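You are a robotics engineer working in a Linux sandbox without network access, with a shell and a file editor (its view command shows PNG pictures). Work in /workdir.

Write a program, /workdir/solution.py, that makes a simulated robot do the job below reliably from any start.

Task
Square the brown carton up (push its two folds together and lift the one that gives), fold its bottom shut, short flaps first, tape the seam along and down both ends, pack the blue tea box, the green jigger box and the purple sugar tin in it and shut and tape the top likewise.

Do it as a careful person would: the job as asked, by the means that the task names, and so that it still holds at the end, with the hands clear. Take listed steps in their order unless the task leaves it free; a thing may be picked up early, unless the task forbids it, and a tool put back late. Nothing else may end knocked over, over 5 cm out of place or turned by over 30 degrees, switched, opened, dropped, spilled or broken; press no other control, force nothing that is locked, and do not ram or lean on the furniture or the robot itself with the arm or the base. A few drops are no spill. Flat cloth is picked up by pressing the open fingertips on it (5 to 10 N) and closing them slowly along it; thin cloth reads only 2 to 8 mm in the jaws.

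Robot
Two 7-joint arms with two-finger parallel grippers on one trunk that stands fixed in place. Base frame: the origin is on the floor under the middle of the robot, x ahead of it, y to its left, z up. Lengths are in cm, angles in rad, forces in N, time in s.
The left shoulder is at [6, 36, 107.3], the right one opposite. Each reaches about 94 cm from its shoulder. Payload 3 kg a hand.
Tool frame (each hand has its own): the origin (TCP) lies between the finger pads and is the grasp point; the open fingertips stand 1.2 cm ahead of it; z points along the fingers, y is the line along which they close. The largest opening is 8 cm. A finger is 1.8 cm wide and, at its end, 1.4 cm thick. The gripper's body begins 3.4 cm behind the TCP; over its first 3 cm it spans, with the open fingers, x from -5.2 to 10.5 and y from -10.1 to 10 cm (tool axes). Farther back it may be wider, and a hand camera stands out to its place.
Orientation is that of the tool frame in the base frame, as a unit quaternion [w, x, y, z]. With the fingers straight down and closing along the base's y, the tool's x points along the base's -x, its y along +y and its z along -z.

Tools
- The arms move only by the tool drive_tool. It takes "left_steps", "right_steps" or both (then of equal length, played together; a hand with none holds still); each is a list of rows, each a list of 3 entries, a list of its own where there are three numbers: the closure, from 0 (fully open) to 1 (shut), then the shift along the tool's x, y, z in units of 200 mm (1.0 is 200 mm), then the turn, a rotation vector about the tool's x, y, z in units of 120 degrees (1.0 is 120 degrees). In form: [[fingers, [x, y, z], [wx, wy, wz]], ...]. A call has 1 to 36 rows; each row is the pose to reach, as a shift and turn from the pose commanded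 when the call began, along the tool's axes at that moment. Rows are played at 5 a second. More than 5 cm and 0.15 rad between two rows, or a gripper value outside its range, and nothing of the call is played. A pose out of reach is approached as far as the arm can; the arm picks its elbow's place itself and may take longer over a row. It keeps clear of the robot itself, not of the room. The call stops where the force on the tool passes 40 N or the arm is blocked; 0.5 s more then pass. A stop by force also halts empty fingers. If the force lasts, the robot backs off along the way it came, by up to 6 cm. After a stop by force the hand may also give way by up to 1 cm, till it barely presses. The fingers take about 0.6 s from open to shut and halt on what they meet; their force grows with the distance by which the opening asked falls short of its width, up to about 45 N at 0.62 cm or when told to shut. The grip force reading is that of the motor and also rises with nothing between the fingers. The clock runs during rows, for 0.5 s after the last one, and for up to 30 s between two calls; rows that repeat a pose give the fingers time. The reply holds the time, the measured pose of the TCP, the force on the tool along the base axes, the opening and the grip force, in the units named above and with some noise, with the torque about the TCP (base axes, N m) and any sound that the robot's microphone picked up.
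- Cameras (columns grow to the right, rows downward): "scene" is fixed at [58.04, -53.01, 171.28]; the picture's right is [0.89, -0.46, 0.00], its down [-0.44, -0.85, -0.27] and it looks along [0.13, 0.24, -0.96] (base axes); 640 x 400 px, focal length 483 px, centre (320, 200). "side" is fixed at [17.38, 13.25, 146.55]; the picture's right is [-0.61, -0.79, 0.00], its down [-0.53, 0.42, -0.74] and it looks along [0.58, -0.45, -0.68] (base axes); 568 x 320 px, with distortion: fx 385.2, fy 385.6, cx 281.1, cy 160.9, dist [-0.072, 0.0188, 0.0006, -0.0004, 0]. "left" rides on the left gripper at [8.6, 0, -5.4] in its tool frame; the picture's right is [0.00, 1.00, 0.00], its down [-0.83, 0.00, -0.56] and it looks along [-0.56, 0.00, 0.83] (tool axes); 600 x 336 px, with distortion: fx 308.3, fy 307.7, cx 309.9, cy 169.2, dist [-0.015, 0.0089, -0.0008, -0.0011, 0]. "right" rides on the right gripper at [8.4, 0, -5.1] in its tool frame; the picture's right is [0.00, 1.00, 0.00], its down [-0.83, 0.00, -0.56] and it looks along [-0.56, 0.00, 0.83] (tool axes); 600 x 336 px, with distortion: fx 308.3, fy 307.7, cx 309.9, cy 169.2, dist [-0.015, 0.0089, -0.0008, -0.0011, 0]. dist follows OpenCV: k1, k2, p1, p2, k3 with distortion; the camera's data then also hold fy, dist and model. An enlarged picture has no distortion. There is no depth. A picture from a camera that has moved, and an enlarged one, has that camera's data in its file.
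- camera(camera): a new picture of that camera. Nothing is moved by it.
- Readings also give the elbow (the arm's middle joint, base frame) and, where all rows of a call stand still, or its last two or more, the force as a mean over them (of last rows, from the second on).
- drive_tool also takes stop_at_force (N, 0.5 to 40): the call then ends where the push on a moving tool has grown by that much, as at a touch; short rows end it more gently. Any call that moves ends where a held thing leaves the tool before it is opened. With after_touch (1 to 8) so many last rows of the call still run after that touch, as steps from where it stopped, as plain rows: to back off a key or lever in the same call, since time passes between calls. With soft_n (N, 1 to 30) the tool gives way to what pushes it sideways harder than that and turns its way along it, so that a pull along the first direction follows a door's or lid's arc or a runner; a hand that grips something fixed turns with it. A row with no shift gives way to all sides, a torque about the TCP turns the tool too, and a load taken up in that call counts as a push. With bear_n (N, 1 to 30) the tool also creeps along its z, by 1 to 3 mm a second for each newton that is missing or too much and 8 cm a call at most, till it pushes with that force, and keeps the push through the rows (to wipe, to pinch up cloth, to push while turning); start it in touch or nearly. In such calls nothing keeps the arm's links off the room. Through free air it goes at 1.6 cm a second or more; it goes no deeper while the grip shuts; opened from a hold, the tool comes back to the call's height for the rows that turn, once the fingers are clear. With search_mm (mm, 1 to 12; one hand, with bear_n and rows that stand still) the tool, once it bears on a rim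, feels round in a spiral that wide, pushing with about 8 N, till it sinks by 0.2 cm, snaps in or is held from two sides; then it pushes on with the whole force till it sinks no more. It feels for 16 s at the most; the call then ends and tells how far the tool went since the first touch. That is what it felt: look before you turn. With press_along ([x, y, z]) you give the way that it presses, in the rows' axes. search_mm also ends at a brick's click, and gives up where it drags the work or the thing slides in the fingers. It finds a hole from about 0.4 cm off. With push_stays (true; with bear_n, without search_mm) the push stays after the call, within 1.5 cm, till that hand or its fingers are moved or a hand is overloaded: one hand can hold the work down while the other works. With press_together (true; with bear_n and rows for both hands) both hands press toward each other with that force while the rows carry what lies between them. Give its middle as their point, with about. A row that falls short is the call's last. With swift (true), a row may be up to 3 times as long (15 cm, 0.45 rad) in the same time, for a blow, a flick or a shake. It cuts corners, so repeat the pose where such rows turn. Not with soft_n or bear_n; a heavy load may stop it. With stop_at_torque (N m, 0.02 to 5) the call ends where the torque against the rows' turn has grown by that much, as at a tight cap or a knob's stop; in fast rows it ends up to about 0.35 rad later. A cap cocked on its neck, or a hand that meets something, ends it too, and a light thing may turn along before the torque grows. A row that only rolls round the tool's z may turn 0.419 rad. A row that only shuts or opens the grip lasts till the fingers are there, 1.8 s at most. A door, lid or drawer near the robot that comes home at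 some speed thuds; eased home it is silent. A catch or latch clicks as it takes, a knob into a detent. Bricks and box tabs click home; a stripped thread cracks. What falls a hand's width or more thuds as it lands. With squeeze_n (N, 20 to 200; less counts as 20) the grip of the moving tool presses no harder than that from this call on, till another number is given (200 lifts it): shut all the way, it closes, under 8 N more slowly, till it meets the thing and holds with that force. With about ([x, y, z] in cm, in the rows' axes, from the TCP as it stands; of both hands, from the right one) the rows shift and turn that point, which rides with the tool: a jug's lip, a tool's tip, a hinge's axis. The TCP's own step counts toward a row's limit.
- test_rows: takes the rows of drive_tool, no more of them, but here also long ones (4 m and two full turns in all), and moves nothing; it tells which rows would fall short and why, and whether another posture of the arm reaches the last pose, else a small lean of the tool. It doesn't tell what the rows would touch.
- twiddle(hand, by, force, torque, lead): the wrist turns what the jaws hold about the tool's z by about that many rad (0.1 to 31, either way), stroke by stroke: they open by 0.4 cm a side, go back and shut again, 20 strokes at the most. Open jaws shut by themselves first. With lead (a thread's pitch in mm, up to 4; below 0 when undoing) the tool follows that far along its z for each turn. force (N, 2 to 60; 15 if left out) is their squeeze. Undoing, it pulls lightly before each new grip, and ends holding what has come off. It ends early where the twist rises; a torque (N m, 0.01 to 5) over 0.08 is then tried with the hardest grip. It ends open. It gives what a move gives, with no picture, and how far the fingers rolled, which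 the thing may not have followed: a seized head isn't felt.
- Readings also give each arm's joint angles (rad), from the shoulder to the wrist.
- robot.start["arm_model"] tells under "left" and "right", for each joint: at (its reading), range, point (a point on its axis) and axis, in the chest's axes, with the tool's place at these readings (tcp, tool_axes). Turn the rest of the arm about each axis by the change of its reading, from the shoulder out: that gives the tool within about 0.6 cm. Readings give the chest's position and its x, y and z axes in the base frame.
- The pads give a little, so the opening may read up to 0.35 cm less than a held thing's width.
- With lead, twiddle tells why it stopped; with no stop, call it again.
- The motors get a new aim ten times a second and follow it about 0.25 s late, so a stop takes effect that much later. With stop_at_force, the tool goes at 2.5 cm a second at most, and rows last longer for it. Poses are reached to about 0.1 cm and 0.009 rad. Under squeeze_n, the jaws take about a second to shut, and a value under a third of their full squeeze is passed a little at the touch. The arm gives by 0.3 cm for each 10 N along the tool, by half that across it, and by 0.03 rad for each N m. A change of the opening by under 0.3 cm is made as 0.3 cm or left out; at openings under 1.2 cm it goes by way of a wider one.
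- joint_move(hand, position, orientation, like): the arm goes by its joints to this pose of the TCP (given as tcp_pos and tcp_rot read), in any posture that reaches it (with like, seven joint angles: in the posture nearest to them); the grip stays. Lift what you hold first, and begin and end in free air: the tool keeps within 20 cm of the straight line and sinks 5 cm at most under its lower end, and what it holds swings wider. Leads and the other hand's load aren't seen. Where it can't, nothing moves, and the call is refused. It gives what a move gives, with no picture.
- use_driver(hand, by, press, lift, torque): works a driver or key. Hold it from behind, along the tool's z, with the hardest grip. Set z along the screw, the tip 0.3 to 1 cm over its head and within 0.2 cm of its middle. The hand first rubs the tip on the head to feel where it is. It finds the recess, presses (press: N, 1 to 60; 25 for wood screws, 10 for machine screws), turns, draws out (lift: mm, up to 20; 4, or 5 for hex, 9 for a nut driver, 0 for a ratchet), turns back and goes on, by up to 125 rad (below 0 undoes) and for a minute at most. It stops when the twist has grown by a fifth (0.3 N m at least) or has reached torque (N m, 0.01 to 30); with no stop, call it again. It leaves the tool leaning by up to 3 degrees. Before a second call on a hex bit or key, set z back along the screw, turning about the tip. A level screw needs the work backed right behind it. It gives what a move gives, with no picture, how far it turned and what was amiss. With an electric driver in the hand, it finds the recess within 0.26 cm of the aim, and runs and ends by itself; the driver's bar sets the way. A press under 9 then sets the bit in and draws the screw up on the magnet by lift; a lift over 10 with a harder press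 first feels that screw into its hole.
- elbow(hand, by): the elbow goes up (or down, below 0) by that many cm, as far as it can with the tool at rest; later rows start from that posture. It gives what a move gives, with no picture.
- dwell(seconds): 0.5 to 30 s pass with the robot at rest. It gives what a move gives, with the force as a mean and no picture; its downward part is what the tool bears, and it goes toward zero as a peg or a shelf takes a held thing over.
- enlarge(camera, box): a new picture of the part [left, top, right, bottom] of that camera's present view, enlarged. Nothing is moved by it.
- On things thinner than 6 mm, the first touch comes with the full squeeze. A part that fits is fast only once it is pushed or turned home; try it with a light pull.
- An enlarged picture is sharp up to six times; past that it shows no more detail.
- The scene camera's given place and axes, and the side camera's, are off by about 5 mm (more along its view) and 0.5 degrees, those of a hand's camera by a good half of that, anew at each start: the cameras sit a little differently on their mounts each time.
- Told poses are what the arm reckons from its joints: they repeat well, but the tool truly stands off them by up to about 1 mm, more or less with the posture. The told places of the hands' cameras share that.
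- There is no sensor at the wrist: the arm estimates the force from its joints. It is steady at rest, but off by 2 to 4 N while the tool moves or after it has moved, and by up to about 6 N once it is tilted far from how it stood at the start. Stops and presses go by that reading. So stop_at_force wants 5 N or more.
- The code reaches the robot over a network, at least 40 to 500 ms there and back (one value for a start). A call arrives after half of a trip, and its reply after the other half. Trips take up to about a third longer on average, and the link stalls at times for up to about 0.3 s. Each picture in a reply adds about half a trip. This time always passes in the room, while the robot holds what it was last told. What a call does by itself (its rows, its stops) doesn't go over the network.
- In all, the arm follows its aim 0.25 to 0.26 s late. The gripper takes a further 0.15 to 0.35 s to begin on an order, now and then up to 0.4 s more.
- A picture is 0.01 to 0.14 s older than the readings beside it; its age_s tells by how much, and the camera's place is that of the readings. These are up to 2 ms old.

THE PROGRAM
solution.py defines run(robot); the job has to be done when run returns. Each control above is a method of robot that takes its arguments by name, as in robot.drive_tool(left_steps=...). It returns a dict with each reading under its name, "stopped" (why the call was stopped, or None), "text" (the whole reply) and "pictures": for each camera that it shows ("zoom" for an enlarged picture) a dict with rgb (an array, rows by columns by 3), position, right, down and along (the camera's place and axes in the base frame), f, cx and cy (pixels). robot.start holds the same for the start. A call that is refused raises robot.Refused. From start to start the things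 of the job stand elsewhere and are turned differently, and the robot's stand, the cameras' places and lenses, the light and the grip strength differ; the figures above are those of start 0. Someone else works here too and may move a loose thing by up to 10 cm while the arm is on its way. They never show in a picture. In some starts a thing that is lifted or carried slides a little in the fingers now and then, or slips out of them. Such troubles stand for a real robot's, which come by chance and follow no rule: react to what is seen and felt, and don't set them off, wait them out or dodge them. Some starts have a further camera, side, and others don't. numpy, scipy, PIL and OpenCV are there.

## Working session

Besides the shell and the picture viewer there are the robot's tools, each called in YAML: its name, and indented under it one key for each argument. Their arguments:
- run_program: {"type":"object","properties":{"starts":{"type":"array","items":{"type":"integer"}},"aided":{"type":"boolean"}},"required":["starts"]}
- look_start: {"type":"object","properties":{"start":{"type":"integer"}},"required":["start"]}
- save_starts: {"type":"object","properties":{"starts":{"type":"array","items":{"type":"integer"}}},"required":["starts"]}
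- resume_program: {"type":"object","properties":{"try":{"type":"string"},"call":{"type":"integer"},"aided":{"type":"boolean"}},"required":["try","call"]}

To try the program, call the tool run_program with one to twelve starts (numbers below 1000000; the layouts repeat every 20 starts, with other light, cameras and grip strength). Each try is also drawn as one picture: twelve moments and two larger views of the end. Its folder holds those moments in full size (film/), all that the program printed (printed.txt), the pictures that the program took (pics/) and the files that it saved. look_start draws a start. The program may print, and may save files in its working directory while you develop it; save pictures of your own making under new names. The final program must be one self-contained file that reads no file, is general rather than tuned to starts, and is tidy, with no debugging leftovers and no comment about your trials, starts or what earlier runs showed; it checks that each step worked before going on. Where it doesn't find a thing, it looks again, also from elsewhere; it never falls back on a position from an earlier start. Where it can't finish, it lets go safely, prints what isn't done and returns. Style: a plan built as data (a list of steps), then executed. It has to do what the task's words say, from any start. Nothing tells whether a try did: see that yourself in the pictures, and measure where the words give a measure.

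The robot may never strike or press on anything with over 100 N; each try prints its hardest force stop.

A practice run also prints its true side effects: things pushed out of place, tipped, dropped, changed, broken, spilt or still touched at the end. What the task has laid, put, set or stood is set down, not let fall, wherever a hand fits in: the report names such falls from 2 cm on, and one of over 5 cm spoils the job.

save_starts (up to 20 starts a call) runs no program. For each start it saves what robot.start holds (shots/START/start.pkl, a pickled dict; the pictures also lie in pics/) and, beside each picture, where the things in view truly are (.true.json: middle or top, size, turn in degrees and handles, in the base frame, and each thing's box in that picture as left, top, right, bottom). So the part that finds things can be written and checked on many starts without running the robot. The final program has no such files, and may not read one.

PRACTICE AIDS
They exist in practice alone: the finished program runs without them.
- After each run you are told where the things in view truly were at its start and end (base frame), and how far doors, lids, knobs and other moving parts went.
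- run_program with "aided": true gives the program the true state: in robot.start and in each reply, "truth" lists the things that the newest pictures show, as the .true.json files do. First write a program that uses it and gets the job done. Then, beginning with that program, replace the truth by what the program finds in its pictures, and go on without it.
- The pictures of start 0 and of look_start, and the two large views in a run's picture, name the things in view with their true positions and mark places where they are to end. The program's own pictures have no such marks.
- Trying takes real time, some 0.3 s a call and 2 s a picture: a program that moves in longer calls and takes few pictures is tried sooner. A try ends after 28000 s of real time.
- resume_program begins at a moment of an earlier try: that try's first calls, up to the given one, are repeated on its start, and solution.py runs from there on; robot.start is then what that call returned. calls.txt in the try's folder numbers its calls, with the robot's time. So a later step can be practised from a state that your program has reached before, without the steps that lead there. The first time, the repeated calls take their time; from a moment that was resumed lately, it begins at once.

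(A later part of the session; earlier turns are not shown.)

```bash
cd /workdir && sed -n 560,735p prog/d_job.py; cat prog/e_run.py
```

```text
    def on_long_flap(self, side, angle, gap=0):
        radius, slope = np.interp(angle, (0, 45, 90), (5.3, 4.5, 3.1)), np.interp(angle, (0, 60), (72, 50))
        return self.flaps('long').on_face(side, angle, radius, slope, gap)

    def press_long_flaps(self, hands):
        rig, free = self.rig, self.rig.forces()
        for first in (0, 35, 70):
            rig.both(self.on_long_flap, range(first, min(first + 31, 96), 5), hands)
            need(all(np.linalg.norm(rig.force(h) - free[h]) < 25 for h in hands), 'a long flap is jammed')

    def leave_long_flaps(self, resting):
        self.rig.wait(10)
        self.rig.both(self.on_long_flap, range(90, 20, -10))
        self.draw_back()
        self.confirm('a long flap has not stayed folded', self.form._replace(long=(resting, resting)))

    def fold_bottom_long_flaps(self):
        self.come_down(lambda side: self.on_long_flap(side, 0, 2), 0.1)
        with self.rig.retracing():
            self.press_long_flaps(HANDS)
        self.leave_long_flaps(53)

    def fold_top_long_flaps(self):
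        """The near short flap stands too high over the tin, so the left hand holds it down till the first long flap
        lies over it. While one hand folds, the other one bears on the carton, which would slide away."""
        rig = self.rig

        def on_near_end(lift):
            return Flaps(self.carton.shifted(-6.8), self.top, 'long').on_face(-1, 90, 2.0, 70, lift - 0.4)

        def at_end(side, angle=-92, gap=3):
            return self.flaps('long').on_edge(side, angle, np.interp(angle, (-50, -20), (52, 75)), gap)

        def fold(hand):
            rig.both(at_end, [(angle, 0) for angle in range(-92, -9, 4)], [hand])
            self.press_long_flaps([hand])
        self.come_down(lambda side: at_end(side) if side > 0 else on_near_end(4), 0.55)
        free = rig.forces()
        with rig.retracing():
            rig.go('left', *on_near_end(-0.3), step=0.4)
            rig.bear(['left'], -Z, free, 15)
            fold('right')
            rig.bear(['right'], -Z, free, 14)
            rig.play({'left': [on_near_end(6), rig.above('left', *at_end(-1), self.top + 7), at_end(-1)]}, step=2.5)
            fold('left')
        self.leave_long_flaps(39)

    def carry(self, goal, form, roll, along=0.0):
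        """Lifts the carton between the fingertips, rolls it by this angle on the way, and sets it down."""
        rig = self.rig
        first, last = (5.85 if top == TOP_UP else 11.0 for top in (self.top, form.top))

        def pose(side, gap, share=0, height=first, rolled=None):
            place = self.carton.toward(goal, share)
            return clasp(side, place.at(along, 0, height), -place.ey, HALF_WIDTH, gap, roll * (share - 1) if rolled is None else rolled)

        def over(place, hand, height, slope):
            return place.at(along, -SIDE[hand] * 16, height), facing(SIDE[hand], -place.ey, slope, 1)

        def approach():
            rig.rise(HANDS, self.top + 13)
            rig.travel({h: over(self.carton, h, self.top + 13, 60) for h in HANDS}, 0.35)
            rig.both(pose, [(8, 0, self.top + 7 - a / 45, -a) for a in range(0, roll + 1, 30)] + [4])
        self.close_in_on_carton(approach)
        with rig.retracing():
            rig.both(pose, [1.2], step=1.0)
            self.grip_walls(pose, -self.carton.ey)
            rig.both(pose, [(-0.45, k, 15.5 if roll else last + 0.4) for k in np.linspace(0, 1, 25)] + [(-0.45, 1, last + 0.65)], step=2)
        rig.both(pose, [(-0.45, 1, last), (1, 1, last)], step=0.25)
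        rig.both(pose, [(5, 1, last + 2.2)])
        rig.play({h: [over(goal, h, form.top + 13, 50)] for h in HANDS})
        self.confirm('the carton does not stand as it should', form, goal)

    def turn_over(self):
        self.carry(self.bench.packing, Standing(TOP_UP, UPRIGHT, UPRIGHT), 180)

    def move_carton(self, purpose):
        goal = getattr(self.bench, purpose)
        self.carton = self.sight.search('carton', self.sight.carton, self.form, self.carton)
        if not self.carton.near(goal, 2.5, 6):
            self.carry(goal, self.form, 0, -4)

    def splay_flaps(self, pair, bend):
        """Bends two top flaps outward till they stay out, so that a hand can come down to the rim."""
        rig = self.rig

        def pose(side, angle, gap=0):
            slope = np.interp(angle, (0, 90), (84, 88) if pair == 'short' and side > 0 else (72, 85))
            radius = np.interp(angle, (0, 60, 90, 140), (5, 4.4, 3.5, 3))
            return self.flaps(pair).on_face(side, -angle, radius, slope, gap, face=-1)
        self.come_down(lambda side: pose(side, 0, 0.8), 0.7 if pair == 'short' else 0.5)
        with rig.retracing():
            rig.both(pose, range(0, bend + 1, 5))
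        rig.wait(10)
        rig.both(pose, range(bend - 10, 25, -10))
        self.draw_back()
        self.confirm('a %s flap has not stayed out' % pair, self.form._replace(**{pair: (-0.58 * bend,) * 2}))

    def packed(self, name):
        return self.sight.inside(self.sight.look(), name, self.carton) > 7

    def pack(self, name, along):
        """Sets a thing into the carton, this far along the seam from its middle."""
        rig = self.rig
        rig.rest(['right'])
        if not self.packed(name):
            self.items[name] = self.sight.search(name, self.sight.item, name, self.items[name])
            for _ in range(3):
                if not self.choose(packing_grasps(name), self.items[name]):
                    self.move_item(name)
            self.lower_in(self.take(name, packing_grasps), along)
            need(self.packed(name), 'the %s is not in the carton' % name)
        del self.items[name]

    def lower_in(self, grasp, along):
        rig = self.rig

        def pose(height):
            yaw = self.carton.yaw + (180 if grasp.name == TIN else 90)
            return self.carton.at(along, 0, self.top + height) - heading(yaw) * 0.6 * grasp.back, upright(yaw)

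        def approach():
            rig.rise(['left'], self.top + 11)
            rig.travel({'left': pose(11)})
            self.check_hold()
        self.close_in_on_carton(approach)
        with rig.retracing():
            rig.go('left', *pose(6))
            rig.go('left', *pose(-3.65), step=0.5, stop_at_force=10)
            need(rig.pose('left')[0][2] < TABLE + self.top - 1, 'the %s does not go into the carton' % grasp.name)
        width = rig.width('left')
        rig.jaws('left', 1 - (width + 0.15) / 8, 5)
        rig.jaws('left', 1 - (width + 0.9) / 8)
        self.held = None
        rig.rise(['left'], self.top + 9)

    # ---- the tape

    def gun_pose(self, point, where, axes):
        """The right hand's pose that brings a point of the gun to this place, with the gun's axes so."""
        R = axes * (-1, 1, -1) @ rot(Y, self.gun_tilt)
        return where + axes @ (GUN_GRASP - X * self.gun_sunk - point) - R[:, 2] * self.gun_slid, R

    def gun_grasp(self, gun):
        """From above, leaning a little where the reach demands it, be it there or at the gun's own place."""
        self.gun_slid = self.gun_sunk = 0
        for self.gun_tilt in (0, -4, -8, -12):
            poses = [self.gun_pose(GUN_MIDDLE, g.middle, g.axes) for g in (gun, self.gun_home)]
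            if all(self.rig.arm['right'].spare(*pose) > 1 for pose in poses):
                break
        return poses[0]

    def roller(self, x, z, lean, y=0):
        """The right hand's pose with the roller at x along the seam and z over the shut flaps, the handle leaning ahead."""
        carton = self.carton
        axes = rot(carton.ey, -lean) @ np.column_stack([-Z, carton.ex, -carton.ey])
        return self.gun_pose(GUN_ROLLER, carton.at(x, y, self.top + z), axes)

    def gun_way(self, gun):
        """The way of the held gun from the table to upright. Its nose stays down till the handle is steep:
        lifted level, it would twist in the fingers."""
        start, end = gun.place.shifted(*GUN_NOSE[:2]), Place(max(69, self.bench.edge + 9), -53, -92)
        stations = [(start.toward(end, k), 68 * max(0, k - 0.25) / 0.75, 0.15) for k in np.linspace(0, 1, 21)]
        stations += [(end.shifted(turn=-8), 80, 2), (Place(end.c[0], -42, -110), 90, 3)]
        return [self.gun_pose(GUN_NOSE, nose.at(z=height), rot(Z, nose.yaw) @ rot(Y, pitch)) for nose, pitch, height in stations]

    def holds_gun(self):
        return self.held is None and self.rig.closure['right'] == 1 and self.rig.width('right') > 1.5

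    def check_gun(self):
        need(self.holds_gun(), 'the tape gun is not in the fingers')

    def close_in_on_gun(self, pose, closure):
        """Brings the right hand over the pose that goes with the gun's place, and gives that pose."""
        side = self.gun.side


def attempt(job, words, action, *arguments):
    """Tries a step a few times, letting go and standing back after each failure."""
    for _ in range(8):
        try:
            action(job, *arguments)
            return True
        except job.failures as trouble:
            print('%s: %s' % (words, trouble))
        try:
            job.let_go()
        except job.failures as trouble:
            print('letting go: %s' % trouble)
    return False


def run(robot):
    job = Job(robot)
    for number, step in enumerate(PLAN):
        if not attempt(job, *step):
            print('Not done: %s.' % '; '.join(words for words, *_ in PLAN[number:]))
            return
    print('The carton is packed and taped shut.')
```

```bash
cd /workdir && cat prog/c_sight.py
```

```text
# ---------------------------------------------------------------- shapes, each a list of convex solids

def block(place, xs, ys, zs):
    return np.array([place.at(*corner) for corner in itertools.product(xs, ys, zs)])


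def drum(place, x, y, radius, zs):
    return np.array([place.at(x + radius * cosd(a), y + radius * sind(a), z) for a in range(0, 360, 20) for z in zs])


def item_shape(name, place):
    length, width, height = SIZES[name]
    if name == TIN:
        return [drum(place, 0, 0, width / 2 - 0.2, (0, height))]
    return [block(place, (-length / 2, length / 2), (-width / 2, width / 2), (0, height))]


ORIGIN = Place(0, 0, 0)
GUN_HANDLE = block(ORIGIN, (-14.8, -2.4), (-2.65, -0.8), (1.3, 4.25)) - ORIGIN.c
GUN_HUB = drum(ORIGIN, *GUN_ROLL[:2], 3.45, (5.1,)) - ORIGIN.c
GUN_TAPE = drum(ORIGIN, *GUN_ROLL[:2], 5.2, (0.6, 5.1)) - ORIGIN.c
GUN_PLATE = np.array([(-4, 1.9, 0), (6, 1.9, 0), (14.2, -5.6, 0), (-3.8, -3.3, 0)])

# The ways in which the tape gun can lie: rolled about its handle, its nose raised, its middle this high.
# On its back it rests on the round of its roll, at any pitch.
PLATE_DOWN, PLATE_UP, ON_BACK, ON_ROLLER = 0, 180, -90, 90
LIES = [(PLATE_DOWN, 0, 2.8), (PLATE_UP, 0, 2.7), (ON_ROLLER, 6.5, 4.6)]
LIES += [(ON_BACK, pitch, 5.35 - 3.75 * sind(pitch) + 0.9 * cosd(pitch)) for pitch in (21.5, 0, -17, -33, -48.5)]


class Gun:
    """The tape gun on the table."""

    def __init__(self, place, lie=LIES[0]):
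        self.place, self.lie = place, lie
        self.side, self.pitch, height = lie
        self.middle, self.on_edge = place.at(z=height), self.side in (ON_BACK, ON_ROLLER)
        self.axes = rot(Z, place.yaw) @ rot(Y, -self.pitch) @ rot(X, self.side)

    def at(self, points):
        return self.middle + (points - GUN_MIDDLE) @ self.axes.T

    def shifted(self, *move):
        return Gun(self.place.shifted(*move), self.lie)

    def near(self, other, cm, degrees):
        return self.side == other.side and self.place.near(other.place, cm, degrees)

    def parts(self, eye):
        """The handle, the hub's face and the roll as seen from there, and the side plate if it hides them."""
        behind = (eye - self.middle) @ self.axes[:, 2] < -GUN_MIDDLE[2]
        parts = (GUN_HANDLE, GUN_HUB * (1, 1, 0.1), GUN_TAPE, GUN_PLATE) if behind else (GUN_HANDLE, GUN_HUB, GUN_TAPE)
        return [self.at(part) for part in parts]


class Lying(collections.namedtuple('Lying', 'opened')):
    """The carton on a long wall, its other walls opened by this angle."""

    def shape(self, place):
        x, z = SHORT_PANEL * cosd(self.opened), SHORT_PANEL * sind(self.opened)
        ends = LONG_PANEL / 2 + 0.25
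        return [np.array([place.at(side * ends + up * x, y, 0.1 + up * (z + 0.4))
                          for side in (-1, 1) for up in (0, 1) for y in (-11.6, 11.6)])]


class Standing(collections.namedtuple('Standing', 'top short long')):
    """The carton on end: its height, and the angles of its upper flaps, two of each kind."""

    def with_flap(self, pair, which, angle):
        angles = list(getattr(self, pair))
        angles[which] = angle
        return self._replace(**{pair: tuple(angles)})

    def shape(self, place):
        xs, ys, foot = (-LONG_PANEL / 2, LONG_PANEL / 2), (-SHORT_PANEL / 2, SHORT_PANEL / 2), self.top - TOP_UP
        solids = [block(place, xs, ys, (0,))] if foot == 0 else []
        for inset, zs in [(0, (foot, self.top - 0.4))] + ([(0.4, (0, foot))] if foot else []):
            solids += [block(place, (side * HALF_LENGTH,), (ys[0] + inset, ys[1] - inset), zs) for side in (-1, 1)]
            solids += [block(place, (xs[0] + inset, xs[1] - inset), (side * HALF_WIDTH,), zs) for side in (-1, 1)]
        for pair, half in (('short', ys[1] - 0.4), ('long', xs[1] - 0.4)):
            flaps = Flaps(place, self.top, pair)
            for side, angle in zip((-1, 1), getattr(self, pair)):
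                hinge, along, _ = flaps.axes(side, angle)
                solids.append(np.array([hinge + along * r + np.cross(flaps.across, Z) * s
                                        for r in (0, FLAP_LENGTH) for s in (-half, half)]))
        return solids


FLAT, TUBE = Lying(2), Lying(90)


def robot_shape(rig, camera):
    """Generous hulls of what may stand between this camera and the table."""
    ball = np.array([unit(d) for d in itertools.product((-1, 0, 1), repeat=3) if any(d)])
    solids = []
    for hand in HANDS:
        p, R = rig.pose(hand)
        half = rig.width(hand) / 2
        parts = [[(x, side * (half + out), z) for x in (-1.3, 1.3) for out, z in ((-0.3, 1.5), (1.8, 1.5), (-0.3, -1.2), (1, -3.4), (4.5, -3.4))]
                 for side in (-1, 1)]
        if hand != camera:
            parts += [list(itertools.product((-4.5, 4.5), (-11.5, 11.5), (-11.5, -2.8))),
                      list(itertools.product((-7.5, 11.5), (-3.2, 3.2), (-10, -2.8)))]
            joints = rig.arm[hand].forward(rig.joints(hand))[2]
            chain = [(joints[1], 10), (joints[3], 11), (joints[5], 12), (p - R[:, 2] * 24, 7.5), (p - R[:, 2] * 14, 7)]
            solids += [np.vstack([a + ball * ra, b + ball * rb]) for (a, ra), (b, rb) in zip(chain, chain[1:])]
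        solids += [p + np.array(part) @ R.T for part in parts]
    return solids


# ---------------------------------------------------------------- seeing

# Colours as directions from white in the plane of log(red / green) and log(blue / green):
# from and to which angle, and how far from white.
BROWN, TEAL, ORANGE = 'brown', 'teal', 'orange'
HUES = {BLUE: (84, 135, 0.22, 9), TIN: (42, 82, 0.25, 9), GREEN: (189, 245, 0.13, 9), TEAL: (155, 191, 0.22, 9),
        BROWN: (285, 320, 0.2, 0.62), ORANGE: (278, 312, 0.62, 9)}


class Picture:
    """One picture, freed of lens distortion and colour cast, with the part that the robot hides.
    A camera's white is taken from its first view of the table."""

    def __init__(self, data, covers, white):
        self.position = np.array(data['position'], float)
        self.axes = np.array([data['right'], data['down'], data['along']], float)
        self.focal, self.centre = vec(data['f'], data.get('fy', data['f'])), vec(data['cx'], data['cy']) - 0.5
        rgb = np.asarray(data['rgb'], np.float32)
        if data.get('dist') is not None:
            lens = np.array([[self.focal[0], 0, self.centre[0]], [0, self.focal[1], self.centre[1]], [0, 0, 1]])
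            rgb = cv2.undistort(rgb, lens, np.asarray(data['dist'], float))
        self.size = rgb.shape[:2]
        self.free = ~self.draw(covers)
        rgb = cv2.GaussianBlur(rgb, (0, 0), 1.0)
        logs = np.log(rgb + 6)
        self.logs, self.light, tint = logs, logs[..., 1], logs[..., ::2] - logs[..., 1:2]
        self.bright = np.percentile(self.light, 90)
        self.white = self.table_tint(rgb, tint) if white is None else white
        tint = tint - (0 if self.white is None else self.white)
        tint = np.where(rgb[..., ::2] < 250, tint, np.maximum(tint, 0)) * (rgb[..., 1:2] < 240)
        self.hue, self.chroma = np.degrees(np.arctan2(tint[..., 1], tint[..., 0])) % 360, np.linalg.norm(tint, axis=2)

    def table_tint(self, rgb, tint):
        """The tint of the table, if possible from where it is not overexposed; None if too little of it shows."""
        table = self.free & self.on_table()
        if table.mean() < 0.05 or self.position[2] < TABLE + 30:
            return None
        brightest = np.percentile(self.light[table], 95)
        rough = np.median(tint[table & (self.light > brightest - 0.2)], axis=0)
        pale = table & (self.light > brightest - 0.6) & (np.abs(tint - rough).max(axis=2) < 0.2) & (rgb.max(axis=2) < 248)
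        return np.median(tint[pale], axis=0) if pale.mean() > 0.005 else rough

    def project(self, points):
        seen = (points - self.position) @ self.axes.T
        return seen[..., :2] / np.maximum(seen[..., 2:], 1e-3) * self.focal + self.centre

    def draw(self, solids):
        """Which pixels these solids cover."""
        mask = np.zeros(self.size, np.uint8)
        for points in solids:
            depth = (points - self.position) @ self.axes[2] - 1.0
            ahead = depth > 0
            if not ahead.all():
                share = depth[ahead, None] / (depth[ahead, None] - depth[~ahead])
                cuts = points[ahead, None] + share[..., None] * (points[~ahead] - points[ahead, None])
                points = np.vstack([points[ahead], cuts.reshape(-1, 3)])
            if len(points) > 2:
                cv2.fillConvexPoly(mask, cv2.convexHull(np.round(self.project(points) * 16).astype(np.int32)), 1, shift=4)
        return mask.view(bool)

    def on_table(self, edge=50):
        return self.draw([block(ORIGIN, (edge + 0.7, 93), (-80, 19), (0,))])

    def grey(self):
        """The white table, in light or shade, and the wall."""
        return self.free & (self.chroma < 0.14) & (self.light > self.bright - 1.4)

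    def colour(self, name):
        first, last, low, high = HUES[name]
        return self.free & (self.hue > first) & (self.hue < last) & (self.chroma > low) & (self.chroma < high)

    def sample(self, image, points):
        """The image's values at a grid of points; 0 outside the picture."""
        where = np.clip(self.project(points), -9, 9999).astype(np.float32)
        return cv2.remap(image.astype(np.float32), where, None, cv2.INTER_LINEAR)

    def strip(self, points):
        """For each row of points, how much a band about half as wide as the row differs from both of its sides."""
        colours, free = self.sample(self.logs, points), self.sample(self.free, points) > 0.9
        contrasts = []
        for middle in range(16, points.shape[1] - 16):
            band, *sides = (np.median(colours[:, middle + a:middle + b], axis=1) for a, b in ((-6, 7), (-16, -12), (13, 17)))
            left, right = (band - side for side in sides)
            alike = np.maximum(np.sum(left * right, axis=1), 0) / (np.linalg.norm([left, right], axis=2).max(axis=0) + 1e-6)
            contrasts.append(alike * free[:, middle - 16:middle + 17].all(axis=1))
        return np.max(contrasts, axis=0)


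def ground(xs, ys, height):
    return np.stack(np.meshgrid(xs, ys, [TABLE + height], indexing='ij'), axis=-1)[:, :, 0]


class Evidence:
    """For each pixel of some pictures, whether it speaks for a thing (1), against it (-1) or says nothing (0)."""

    def __init__(self, pictures, votes, near=None):
        """Given the thing's place, each pixel counts by the area that it shows there."""
        self.pictures = pictures
        self.votes = [cv2.GaussianBlur(votes(picture).astype(np.float32), (0, 0), 1.0) for picture in pictures]
        self.weights = [(np.linalg.norm(near.at(z=8) - picture.position) / picture.focal[0] * 5) ** 2 if near else 1.0
                        for picture in pictures]

    def score(self, solids):
        return sum(weight * float(votes[picture.draw(solids)].sum())
                   for picture, votes, weight in zip(self.pictures, self.votes, self.weights))

    def agreement(self, solids):
        """How well the shape fits, from -1 to 1."""
        counts = [np.abs(votes[picture.draw(solids)]).sum() for picture, votes in zip(self.pictures, self.votes)]
        return self.score(solids) / max(1, np.dot(counts, self.weights))

    def told(self, solids):
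        """The largest share of the shape that any one picture tells about."""
        return max(np.abs(votes[picture.draw(solids)]).sum()
                   / max(1, cv2.contourArea(cv2.convexHull(picture.project(np.vstack(solids)).astype(np.float32))))
                   for picture, votes in zip(self.pictures, self.votes))

    def fit(self, shape, starts, step=1.0, turn=4.0):
        """The place near the best of the starts at which the shape fits best."""
        best, place = max(((self.score(shape(start)), start) for start in starts), key=lambda pair: pair[0])
        while step > 0.04:
            moves = [(step, 0, 0), (-step, 0, 0), (0, step, 0), (0, -step, 0)]
            moves += [(0, y * step / 2, s * turn) for s in (-1, 1) for y in (0, -1, 1)] if turn else []
            score, moved = max(((self.score(shape(p)), p) for p in (place.shifted(*move) for move in moves)), key=lambda pair: pair[0])
            if score > best:
                best, place = score, moved
            else:
                step, turn = step / 2, turn / 2
        return place

    def patch(self, inner, outer, height):
        """The spot on the table with most of the colour within the inner radius and least out to the outer one."""
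        xs, ys = np.arange(44, 100, 0.5), np.arange(-85, 46, 0.5)
        seen = np.max([picture.sample(votes > 0.3, ground(xs, ys, height)) for picture, votes in zip(self.pictures, self.votes)], axis=0)
        radius = np.hypot(*np.mgrid[-2 * outer:2 * outer + 1, -2 * outer:2 * outer + 1]) / 2
        weights = np.where(radius < inner, 1 - 0.3 * radius / inner, -1.0 * (radius <= outer))
        fits = cv2.filter2D(seen, -1, weights, borderType=cv2.BORDER_CONSTANT)
        i, j = np.unravel_index((fits - 1e6 * (ys > 36)).argmax(), fits.shape)
        return xs[i], ys[j]


class GunEvidence(Evidence):
    """What speaks for the tape gun: teal where its handle and hub would show, and tape where its roll would."""

    def __init__(self, pictures):
        super().__init__(pictures, lambda picture: picture.colour(TEAL) * 2.0 - picture.free)
        self.tape = Evidence(pictures, lambda picture: (picture.colour(ORANGE) | picture.colour(BROWN)) * 2.0 - picture.free)

    def tally(self, gun):
        """For each picture the votes on the handle, the hub and the roll."""
        for picture, teal, tape in zip(self.pictures, self.votes, self.tape.votes):
            handle, hub, roll, *plate = gun.parts(picture.position)
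            shown = ~picture.draw(plate)
            handle, hub = picture.draw([handle]) & shown, picture.draw([hub]) & shown
            yield teal[handle], teal[hub], tape[picture.draw([roll]) & shown & ~hub & ~handle]

    def score(self, gun):
        return sum(float(handle.sum() + hub.sum() + 0.5 * roll.sum()) for handle, hub, roll in self.tally(gun))

    def agreement(self, gun):
        counts = sum(np.abs(handle).sum() + np.abs(hub).sum() + 0.5 * np.abs(roll).sum() for handle, hub, roll in self.tally(gun))
        return self.score(gun) / (counts + 100)

    def told(self, gun):
        return min(Evidence.told(self, [gun.at(part)]) for part in (GUN_HANDLE, GUN_TAPE))

    def refined(self, gun):
        return self.fit(lambda moved: moved, [gun])

    def best(self, lie, spot):
        """The best fit of a gun that lies this way, with one of its teal parts at the spot."""
        parts = Gun(ORIGIN, lie).at(np.array([GUN_ROLL, GUN_GRASP, GUN_BUTT, (GUN_GRASP + GUN_BUTT) / 2]))
        starts = [Gun(Place(*spot, yaw).shifted(-x, -y), lie) for yaw in range(-180, 180, 12) for x, y, _ in parts]
        return max(map(self.refined, sorted(starts, key=self.score)[-2:]), key=self.score)


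class Sight:
    """Finds the things. A finder takes pictures and gives a place, or None if they don't show the thing well enough."""

    GUN_LOOKOUT = vec(58, -60, 108)
    LOOKOUTS = (('left', vec(56, 8, 106)), ('right', vec(58, -30, 106)), ('right', GUN_LOOKOUT),
                ('left', vec(70, 5, 108)), ('left', vec(60, 25, 106)), ('right', vec(72, -35, 108)))

    def __init__(self, rig):
        self.rig = rig
        self.white = dict.fromkeys(('scene', 'side', *HANDS))
        self.edge, self.pictures = 50.0, []

    def look(self):
        """New pictures; a camera that turns out not to be there is forgotten."""
        self.pictures = []
        for camera in list(self.white):
            try:
                data = self.rig.robot.camera(camera=camera)['pictures'][camera]
            except self.rig.robot.Refused:
                del self.white[camera]
                continue
            self.pictures.append(Picture(data, robot_shape(self.rig, camera), self.white[camera]))
            self.white[camera] = self.pictures[-1].white
        return self.pictures

    def handle_depth(self):
        """How far out along the right hand's fingers the held handle sits, by how wide it looks from that hand."""
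        data = self.rig.robot.camera(camera='right')['pictures']['right']
        picture, (p, R) = Picture(data, [], self.white['right']), self.rig.pose('right')
        rows, middle = np.arange(20, 230), int(picture.centre[0])
        teal = ((picture.hue > 140) & (picture.hue < 205) & (picture.chroma > 0.15))[rows]
        widths = np.argmin(teal[:, middle:], axis=1) + np.argmin(teal[:, middle - 1::-1], axis=1)
        rays = picture.axes[2] + np.outer((rows - picture.centre[1]) / picture.focal[1], picture.axes[1])
        points = picture.position + rays * (picture.focal[0] * HANDLE_WIDTH / np.maximum(widths, 1))[:, None]
        return float(np.median((points - p) @ R[:, 2]))

    def search(self, what, finder, *arguments):
        """Looks with all cameras, then with the hands at rest, then from other places."""
        found = finder(self.look(), *arguments)
        for hand, p in ((None, None), *self.LOOKOUTS):
            if found is not None:
                return found
            self.rig.rest([h for h in HANDS if h != hand])
            if hand:
                self.rig.rise([hand], 27)
                self.rig.travel({hand: (p, upright(180))})
            found = finder(self.look(), *arguments)
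        need(found is not None, 'the %s is not to be seen' % what)
        return found

    def table_edge(self, pictures):
        """The x at which the white table begins."""
        xs, ys = np.arange(44, 70, 0.25), np.arange(-70, 18.0)
        points = ground(xs, ys, 0)
        free = sum(picture.sample(picture.free, points).sum(axis=1) for picture in pictures)
        white = sum(picture.sample(picture.grey() & (picture.light > picture.bright - 0.7), points).sum(axis=1) for picture in pictures)
        share = white / np.maximum(free, 1)
        rise = [share[i:i + 8].mean() - share[i - 8:i].mean() for i in range(8, len(xs) - 8)]
        return float(xs[8 + np.argmax(rise)]) if max(rise) > 0.25 else None

    def item(self, pictures, name, near=None):
        evidence = Evidence(pictures, lambda picture: picture.colour(name) * 1.5 - picture.free * 0.5)
        x, y = evidence.patch(6, 9, 3)
        starts = [Place(x + dx, y + dy, yaw) for yaw in range(0, 1 if name == TIN else 180, 15)
                  for dx in (-1.5, 0, 1.5) for dy in (-1.5, 0, 1.5)]
        place = evidence.fit(lambda p: item_shape(name, p), starts + ([near] if near else []), turn=0 if name == TIN else 8)
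        fits, told = evidence.agreement(item_shape(name, place)), evidence.told(item_shape(name, place))
        around = evidence.agreement([drum(place, 0, 0, SIZES[name][0], (0, 4))])
        DEBUG.append((name, fits, told, around))
        if fits < 0.4 or told < 0.35 or around > fits - 0.3:
            return None
        if near:
            return Place(*place.c[:2], near.yaw + (0 if name == TIN else wrap(place.yaw - near.yaw, 180)))
        return place

    def gun(self, pictures, near=None):
        """The tape gun, whichever way it lies."""
        evidence = GunEvidence(pictures)
        fits = [evidence.refined(near)] if near else []
        if not near or not fits[0].near(near, 2, 10) or evidence.agreement(fits[0]) < 0.75:
            spot = evidence.patch(4, 4, 4.5)
            fits = sorted(fits + [evidence.best(lie, spot) for lie in LIES], key=evidence.score)
        gun = fits[-1]
        rival = max([0] + [evidence.score(fit) for fit in fits if fit.side != gun.side])
        DEBUG.append(('gun', evidence.agreement(gun), evidence.told(gun), rival / (abs(evidence.score(gun)) + 1), gun.side, gun.pitch))
        expected = near and gun.near(near, 2, 10) and evidence.told(gun) > 0.2
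        plain = evidence.told(gun) > 0.7 and rival < 0.75 * evidence.score(gun)
        least = 0.25 if plain and rival < 0.3 * evidence.score(gun) else 0.35
        return gun if evidence.agreement(gun) > least and (expected or plain) else None

    def board(self, pictures, near=None):
        """Off the white table, brown may be the wooden floor, which is a little redder than the carton."""
        def votes(picture):
            counts = picture.on_table(self.edge) | (picture.hue < 309) & bool(near)
            return ((picture.colour(BROWN) | picture.colour(ORANGE)) & counts) * 1.0 - picture.grey()
        return Evidence(pictures, votes, near)

    def flat(self, pictures, near=None):
        """The flat carton. The slits between its upper flaps tell at which end the fold gives."""
        evidence = self.board(pictures)
        x, y = evidence.patch(14, 14, 0.5)
        starts = [Place(x + dx, y + dy, yaw) for yaw in range(-180, 0, 15) for dx in (-3, 0, 3) for dy in (-3, 0, 3)]
        starts += [near.shifted(SHORT_PANEL / 2)] if near else []
        middle = evidence.fit(lambda p: FLAT.shape(p.shifted(-SHORT_PANEL / 2)), starts, step=2)
        shape = FLAT.shape(middle.shifted(-SHORT_PANEL / 2))
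        fits, told = evidence.agreement(shape), evidence.told(shape)
        slits = self.slit(pictures, middle) - self.slit(pictures, middle.shifted(turn=180))
        DEBUG.append(('flat', fits, told, slits))
        if near and abs(near.ex @ middle.ex) > 0.7:
            slits = near.ex @ middle.ex
        if fits < 0.82 or told < 0.3 or abs(slits) < 0.1:
            return None
        return middle.shifted(turn=0 if slits > 0 else 180).shifted(-SHORT_PANEL / 2)

    def slit(self, pictures, middle):
        """How dark the slits are where they would be."""
        x, depths = (SHORT_PANEL - LONG_PANEL) / 2, [0.0]
        for picture, side in itertools.product(pictures, (-1, 1)):
            points = np.array([[middle.at(x + dx, side * y, 0.9) for y in np.arange(6, 10.5, 0.3)] for dx in np.arange(-2.4, 2.5, 0.15)])
            if picture.sample(picture.free, points).min() > 0.9:
                profile = np.median(picture.sample(picture.light, points), axis=1)
                depths.append(max(min(profile[i - 6], profile[i + 6]) - profile[i] for i in range(8, 25)))
        return max(depths)

    def carton(self, pictures, form, near):
        """The carton, which should have this form and stand about there.
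        The hands place it more exactly than the cameras see it, so a small difference counts little."""
        if form == FLAT:
            return self.flat(pictures, near)
        evidence = self.board(pictures, near)
        place = evidence.fit(form.shape, [near])
        if evidence.agreement(form.shape(place)) < 0.88 or not place.near(near, 1.5, 6):
            starts = [near.shifted(x, y, turn) for x in range(-9, 10, 3) for y in range(-9, 10, 3) for turn in (-24, 0, 24)]
            place = evidence.fit(form.shape, starts + [place], step=2, turn=8)
        if isinstance(form, Standing) and evidence.agreement(form.shape(place)) < 0.86:
            form, place = max((self.fit_flaps(evidence, form, start) for start in (near, place)),
                              key=lambda fit: evidence.score(fit[0].shape(fit[1])))
        fits, told = evidence.agreement(form.shape(place)), evidence.told(form.shape(place))
        DEBUG.append(('carton', fits, told))
        if fits < 0.8 or told < 0.15:
            return None
        worse = 1 - evidence.score(form.shape(near)) / evidence.score(form.shape(place))
        return near.toward(place, np.interp(worse, (0.02, 0.07), (0.2, 1)))

    @staticmethod
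    def fit_flaps(evidence, form, place):
        """The form and place that fit best if the flaps are not where they should be."""
        for _ in range(2):
            for pair, which in itertools.product(FLAPS, (0, 1)):
                forms = [form] + [form.with_flap(pair, which, angle) for angle in range(-80, 81, 20)]
                form = max(forms, key=lambda f: evidence.score(f.shape(place)))
            place = evidence.fit(form.shape, [place])
        return form, place

    def prefers(self, pictures, place, shape, other):
        """From -1 to 1, how much more the pictures speak for one shape of the carton than for another."""
        evidence = self.board(pictures, place)
        votes = [weight * votes * (picture.draw(shape) * 1.0 - picture.draw(other))
                 for picture, votes, weight in zip(pictures, evidence.votes, evidence.weights)]
        told = sum(np.abs(v).sum() for v in votes)
        result = sum(v.sum() for v in votes) / (told + 200)
        DEBUG.append(('prefers', result, told))
        return result

    def inside(self, pictures, name, carton):
        """How many square cm of the thing are seen through the carton's opening."""
        points = np.array([[carton.at(x, y, TOP_UP) for x in np.arange(-9, 9.1, 0.5)] for y in np.arange(-6, 6.1, 0.5)])
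        result = max(picture.sample(picture.colour(name), points).sum() / 4 for picture in pictures)
        DEBUG.append(('inside', result))
        return result

    def taped(self, pictures, carton, top):
        """Whether tape shows all along the seam and down both ends. It may look orange or glare,
        so any strip counts that stands out from the board on both of its sides."""
        faces = [(Z, [carton.at(x, 0, top) for x in np.arange(-7.5, 7.6)])]
        faces += [(side * carton.ex, [carton.at(side * HALF_LENGTH, 0, top - z) for z in (1.5, 2.2, 2.9, 3.6)]) for side in (-1, 1)]
        across = np.outer(np.arange(-6, 6.1, 0.25), carton.ey)
        for normal, line in faces:
            points, contrast = np.array(line)[:, None] + across, np.zeros(len(line))
            for picture in pictures:
                if unit(picture.position - line[0]) @ normal > 0.25:
                    contrast = np.maximum(contrast, picture.strip(points))
            DEBUG.append(('taped', contrast.min(), np.median(contrast)))
            if (contrast < 0.09).sum() > 1:
                return False
        return True


DEBUG = []
```

```bash
cd /workdir && cat prog/a_geom.py prog/b_rig.py
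```

```text
"""Squares a flat carton up, shuts and tapes its bottom, packs three things and shuts and tapes its top."""
import collections
import contextlib
import itertools
import math

import cv2
import numpy as np
from scipy.optimize import least_squares
from scipy.spatial.transform import Rotation

# ---------------------------------------------------------------- geometry (cm, degrees, N)

X, Y, Z = np.eye(3)
TABLE = 74.0
HANDS = ('left', 'right')
SIDE = {'left': -1, 'right': 1}


def vec(*parts):
    return np.array(parts, float)


def unit(v):
    return np.asarray(v, float) / np.linalg.norm(v)


def sind(angle):
    return math.sin(math.radians(angle))


def cosd(angle):
    return math.cos(math.radians(angle))


def wrap(angle, period=360):
    return (angle + period / 2) % period - period / 2


def heading(yaw):
    return vec(cosd(yaw), sind(yaw), 0)


def bearing(v):
    return math.degrees(math.atan2(v[1], v[0]))


def spin(rotvec):
    return cv2.Rodrigues(np.asarray(rotvec, float))[0]


def rotvec_of(R):
    return Rotation.from_matrix(R).as_rotvec()


def rot(axis, angle):
    return spin(unit(axis) * math.radians(angle))


def frame(z, x):
    """The tool's axes, fingers along z and the camera's side toward x."""
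    z = unit(z)
    x = unit(x - z * (x @ z))
    return np.column_stack([x, np.cross(z, x), z])


def upright(yaw, pitch=0.0, roll=0.0):
    """Fingers down and the camera toward yaw; pitch swings the fingers toward the camera's side, roll across."""
    return frame(-Z, heading(yaw)) @ rot(Y, pitch) @ rot(X, roll)


def facing(side, across, slope, camera, roll=0.0):
    """One of two hands that point at each other along `across`, sloping down; camera 1 is above, -1 below."""
    up = rot(across, -roll) @ Z
    inward = -side * across
    return frame(inward * cosd(slope) - up * sind(slope), camera * (up * cosd(slope) + inward * sind(slope)))


class Place:
    """A position and a turn on the table."""

    def __init__(self, x, y, yaw):
        self.c, self.yaw = vec(x, y, TABLE), yaw
        self.ex, self.ey = heading(yaw), heading(yaw + 90)

    def at(self, x=0.0, y=0.0, z=0.0):
        return self.c + x * self.ex + y * self.ey + z * Z

    def shifted(self, x=0.0, y=0.0, turn=0.0):
        return Place(*self.at(x, y)[:2], self.yaw + turn)

    def toward(self, other, share):
        return Place(*(self.c + (other.c - self.c) * share)[:2], self.yaw + wrap(other.yaw - self.yaw) * share)

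    def distance(self, other):
        return float(np.linalg.norm(self.c - other.c))

    def near(self, other, cm, degrees, period=360):
        return self.distance(other) <= cm and abs(wrap(self.yaw - other.yaw, period)) <= degrees

    def __repr__(self):
        return '(%.2f, %.2f, %.1f deg)' % (self.c[0], self.c[1], self.yaw)


# The fingers: the tips stand ahead of the TCP, and have this half width and this thickness.
TIP, TIP_HALF, TIP_THICK = 1.24, 0.9, 1.4

# The carton: half its outer length and width, the board, and its shut end's height above the table.
HALF_LENGTH, HALF_WIDTH, BOARD = 9.85, 6.85, 0.35
LONG_PANEL, SHORT_PANEL = 19.0, 13.0
BOTTOM_UP, TOP_UP = 16.88, 10.5
# Each pair of flaps: the hinges' distance from the middle and their depth under the shut end.
FLAPS, FLAP_LENGTH = {'short': (9.67, 0.58), 'long': (6.67, 0.18)}, 6.6

# The things to pack: length, width and height.
BLUE, GREEN, TIN = 'blue tea box', 'green jigger box', 'purple sugar tin'
SIZES = {BLUE: (9.5, 5.0, 4.2), GREEN: (9.0, 4.4, 4.2), TIN: (5.6, 5.6, 4.0)}

# The tape gun as it lies, x from the handle toward the roller: where it is held, the roller's axis, its lower tip.
GUN_MIDDLE, GUN_ROLL, GUN_BUTT = vec(0, 0, 2.8), vec(3.75, 0.9, 2.8), vec(-13.2, -1.75, 2.8)
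GUN_GRASP, GUN_ROLLER, GUN_NOSE = vec(-4.2, -1.75, 2.9), vec(14.15, -4.9, 2.9), vec(15.5, -4.9, 0)
ROLLER_RADIUS, HANDLE_WIDTH = 1.35, 2.2


class Trouble(Exception):
    """A step did not go as it should."""


def need(condition, complaint):
    if not condition:
        raise Trouble(complaint)


# ---------------------------------------------------------------- the arms

class Arm:
    """The joint model of one arm."""

    def __init__(self, model, chest):
        self.zero = np.array(model['at'])
        self.low, self.high = np.array(model['range']).T
        self.points = np.array(model['point']) + chest
        self.axes = np.array([unit(axis) for axis in model['axis']])
        self.tcp = np.array(model['tcp']) + chest
        self.R = Rotation.from_matrix(np.array(model['tool_axes']).T).as_matrix()
        self.shoulder = self.points[1]
        wrist = self.R.T @ (self.points[5] - self.tcp)
        self.wrist_back, self.wrist_aside = -wrist[2], math.hypot(*wrist[:2])

    def forward(self, q):
        R, t = np.eye(3), np.zeros(3)
        points, axes = np.empty((7, 3)), np.empty((7, 3))
        for i in range(7):
            points[i], axes[i] = R @ self.points[i] + t, R @ self.axes[i]
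            R = R @ spin(self.axes[i] * (q[i] - self.zero[i]))
            t = points[i] - R @ self.points[i]
        return R @ self.tcp + t, R @ self.R, points, axes

    def solve(self, p, R, q, margin=0.1, free=(1, 1, 1, 1, 1, 1, 1)):
        """Joint angles near q that bring the tool to this pose, and by how much they miss it."""
        low, high = self.low + margin, self.high - margin
        for _ in range(30):
            now, turned, points, axes = self.forward(q)
            error = np.r_[(p - now) / 30, rotvec_of(R @ turned.T)]
            if np.linalg.norm(error) < 1e-3:
                break
            J = np.vstack([np.cross(axes, now - points).T / 30, axes.T]) * free
            for _ in range(2):
                step = J.T @ np.linalg.solve(J @ J.T + 2e-3 * np.eye(6), error)
                J = J * ~(((q <= low) & (step < 0)) | ((q >= high) & (step > 0)))
            q = np.clip(q + step * min(1.0, 0.4 / (np.abs(step).max() + 1e-9)), low, high)
        return q, 30 * np.linalg.norm(error)

    def posture(self, p, R):
        """Joint angles for this pose with the elbow up, or None."""
        toward = bearing(p - R[:, 2] * self.wrist_back - self.shoulder) - bearing(self.tcp - self.shoulder)
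        swing = self.zero[0] + self.zero[2] + self.axes[0][2] * math.radians(toward)
        for roll in (0.0, -2.6, 1.5):
            q, miss = self.solve(p, R, vec(swing, 0.6, 0, 1.6, 0, 1.1, roll), 0.15, (1, 1, 0, 1, 1, 1, 1))
            if miss < 0.2:
                return q
        return None

    def nearest_yaw(self, p, yaw):
        """The yaw nearest to this one that the wrist gives a hand whose fingers point down."""
        middle = bearing(p - self.shoulder) + 225
        return middle + np.clip(wrap(yaw - middle), -145, 145)

    def spare(self, p, R):
        """How much reach is left at this pose."""
        d = R.T @ (self.shoulder - p)
        return 71.6 - math.hypot(d[2] + self.wrist_back, math.hypot(*d[:2]) - self.wrist_aside)


class Rig:
    """Both arms, moved through way points in the base frame."""

    REST = {'left': vec(46, 30, 106), 'right': vec(44, -46, 106)}

    def __init__(self, robot):
        self.robot, self.reply = robot, robot.start
        chest = np.array(robot.start['chest position'])
        self.arm = {h: Arm(robot.start['arm_model'][h], chest) for h in HANDS}
        self.aim = {h: self.pose(h) for h in HANDS}
        self.closure = {h: 1 - self.width(h) / 8 for h in HANDS}
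        self.sounds, self.trail = [], []

    def pose(self, hand):
        w, x, y, z = self.reply[hand + '_tcp_rot']
        return np.array(self.reply[hand + '_tcp_pos'], float), Rotation.from_quat([x, y, z, w]).as_matrix()

    def force(self, hand):
        return np.array(self.reply[hand + '_force'], float)

    def width(self, hand):
        return self.reply[hand + '_width']

    def joints(self, hand):
        return np.array(self.reply[hand + '_joint angles'], float)

    def note(self, reply):
        self.reply = reply
        if reply.get('heard'):
            self.sounds.append(str(reply['heard']))

    def heard(self, sound):
        return any(sound in s for s in self.sounds)

    def rows(self, paths, step, turn):
        """Cuts way points (position, axes, closure; None keeps the last) into rows that all hands play together."""
        last = {h: (*self.aim[h], self.closure[h]) for h in paths}
        rows = {h: [] for h in paths}
        for points in zip(*paths.values()):
            goal = {h: tuple(old if new is None else new for old, new in zip(last[h], (*point, None, None)))
                    for h, point in zip(paths, points)}
            moves = {h: (goal[h][0] - last[h][0], rotvec_of(last[h][1].T @ goal[h][1])) for h in paths}
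            count = max(max(1, math.ceil(np.linalg.norm(d) / step), math.ceil(np.linalg.norm(w) / turn))
                        for d, w in moves.values())
            for h, (d, w) in moves.items():
                rows[h] += [(last[h][0] + d * k / count, last[h][1] @ spin(w * k / count), goal[h][2])
                            for k in range(1, count + 1)]
            last = goal
        return rows

    def play(self, paths, step=4.0, turn=0.13, **options):
        """Plays the paths. False if a touch that was asked for ended them; any other stop is trouble."""
        rows = self.rows(paths, step, turn)
        for first in range(0, len(next(iter(rows.values()))), 36):
            part = {h: rows[h][first:first + 36] for h in rows}
            steps = {}
            for h in part:
                p0, R0 = self.aim[h]
                steps[h + '_steps'] = [[float(np.clip(closure, 0, 1)), (R0.T @ (p - p0) / 20).tolist(),
                                        (rotvec_of(R0.T @ R) / math.radians(120)).tolist()]
                                       for p, R, closure in part[h]]
            self.note(self.robot.drive_tool(**steps, **options))
            stopped, short = self.reply['stopped'], False
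            self.extend_trail(part)
            for h in part:
                p, R, self.closure[h] = part[h][-1]
                now = self.pose(h)
                off = np.linalg.norm(now[0] - p) > 2.2 or np.linalg.norm(rotvec_of(now[1].T @ R)) > 0.12
                self.aim[h] = now if stopped or off else (p, R)
                short |= off
            if stopped:
                need('stop_at_force' in options, 'a move was stopped: %s' % stopped)
                return False
            need(not short, 'an arm fell short of its aim')
        return True

    def extend_trail(self, rows):
        """Notes the rows of a call, as far as they were played."""
        now = {h: self.pose(h) for h in rows}
        misses = sum(np.array([np.linalg.norm(p - now[h][0]) + 5 * np.linalg.norm(R - now[h][1]) for p, R, _ in rows[h]])
                     for h in rows)
        still = {h: (*self.aim[h], self.closure[h]) for h in HANDS}
        played = len(misses) - int(np.argmin(misses[::-1]))
        self.trail += [{**still, **{h: rows[h][k] for h in rows}} for k in range(played)]

    @contextlib.contextmanager
    def retracing(self):
        """Should trouble come up, the hands go back the way they came."""
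        self.trail = [{h: (*self.aim[h], self.closure[h]) for h in HANDS}]
        try:
            yield
        except Trouble:
            self.play({h: [poses[h] for poses in reversed(self.trail)] for h in HANDS})
            raise

    def go(self, hand, p=None, R=None, closure=None, **options):
        return self.play({hand: [(p, R, closure)]}, **options)

    def shift(self, hand, by, **options):
        return self.go(hand, self.aim[hand][0] + by, **options)

    def descend(self, hand, p, what):
        """Goes down to grasp something, feeling for anything in the way."""
        self.go(hand, p, step=1.0, stop_at_force=9)
        need(np.linalg.norm(self.aim[hand][0] - p) < 0.7, 'the fingers met something on the way down to the %s' % what)

    def both(self, pose, stations, hands=HANDS, **options):
        """Plays pose(side, *station) on both hands, or on those named."""
        return self.play({h: [pose(SIDE[h], *np.atleast_1d(s)) for s in stations] for h in hands}, **options)

    def jaws(self, hand, closure, rows=3, **options):
        self.play({hand: [(None, None, closure)] * rows}, **options)

    def wait(self, seconds):
        self.note(self.robot.dwell(seconds=seconds))

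    def route(self, hand, p, R, count=12):
        """A straight way to a pose, on which the wrist turns as its joints allow."""
        arm, start, q0 = self.arm[hand], self.aim[hand][0], self.joints(hand)
        q1 = arm.posture(p, R)
        need(q1 is not None, 'the %s arm does not reach there' % hand)
        return [(start + (p - start) * k, arm.forward(q0 + (q1 - q0) * k)[1])
                for k in np.linspace(0, 1, count + 1)[1:-1]] + [(p, R)]

    def travel(self, goals, closure=None):
        """Takes each hand through free air to its pose, and raises an elbow that has strayed."""
        self.play({h: [(*pose, closure) for pose in self.route(h, *goals[h])] for h in goals})
        for h in goals:
            if abs(self.joints(h)[2]) > 0.3:
                self.note(self.robot.elbow(hand=h, by=20))

    def above(self, hand, p, R, height):
        """The pose lifted to this height above the table, drawn in where the reach runs out."""
        p = vec(p[0], p[1], max(p[2], TABLE + height))
        while self.arm[hand].spare(p, R) < 0.3 and p[0] > 50:
            p = p + unit((self.arm[hand].shoulder - p) * (1, 1, 0)) * 0.5
        return p, R

    def rise(self, hands, height):
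        paths = {h: [self.above(h, *self.aim[h], height)] for h in hands if self.aim[h][0][2] < TABLE + height - 0.1}
        if paths:
            self.play(paths)

    def rest(self, hands=HANDS):
        """Takes the hands up and out of the way, fingers down."""
        hands = [h for h in hands if np.linalg.norm(self.aim[h][0] - self.REST[h]) > 0.5]
        if hands:
            self.rise(hands, 27)
            self.travel({h: (self.REST[h], upright(180)) for h in hands})

    def within_reach(self, hand, p, R):
        """The pose, leaning away from the shoulder as little as the reach demands."""
        across = np.cross(p - self.arm[hand].shoulder, Z)
        for lean in range(0, 25, 3):
            leaning = rot(across, lean) @ R
            if self.arm[hand].spare(p, leaning) > 0.6:
                break
        return p, leaning

    def forces(self):
        return {h: self.force(h) for h in HANDS}

    def push(self, hand, direction, free):
        """How hard a hand pushes this way, against the readings taken before the touch."""
        return float((free[hand] - self.force(hand)) @ direction)

    def bear(self, hands, direction, free, wanted, give=0.04, limit=1.2):
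        """Moves hands that are in touch, or nearly, till each pushes with about the wanted force; gives how far."""
        moved = dict.fromkeys(hands, 0.0)
        for _ in range(7):
            lack = {h: wanted - self.push(h, direction, free) for h in hands}
            lack = {h: n if n > 0.2 * wanted else min(0, n + max(6, 0.5 * wanted)) for h, n in lack.items()}
            by = {h: np.clip(moved[h] + np.clip(lack[h] * give, -0.4, 0.4), -limit, limit) - moved[h] for h in hands}
            if all(abs(d) < 0.02 for d in by.values()):
                break
            self.play({h: [(self.aim[h][0] + direction * by[h],)] for h in hands}, step=0.2)
            moved = {h: moved[h] + by[h] for h in hands}
        need(all(self.push(h, direction, free) > 0.4 * wanted for h in hands), 'nothing is there to press on')
        return moved

    def drag(self, hand, p, force, *offsets):
        """Presses the fingertips on what is expected at p, and draws it along."""
        free = self.forces()
        self.go(hand, p - Z * 1.5, step=0.25, stop_at_force=7)
        self.bear([hand], -Z, free, force)
        self.play({hand: [(self.aim[hand][0] + offset,) for offset in offsets]}, step=1.0)
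```

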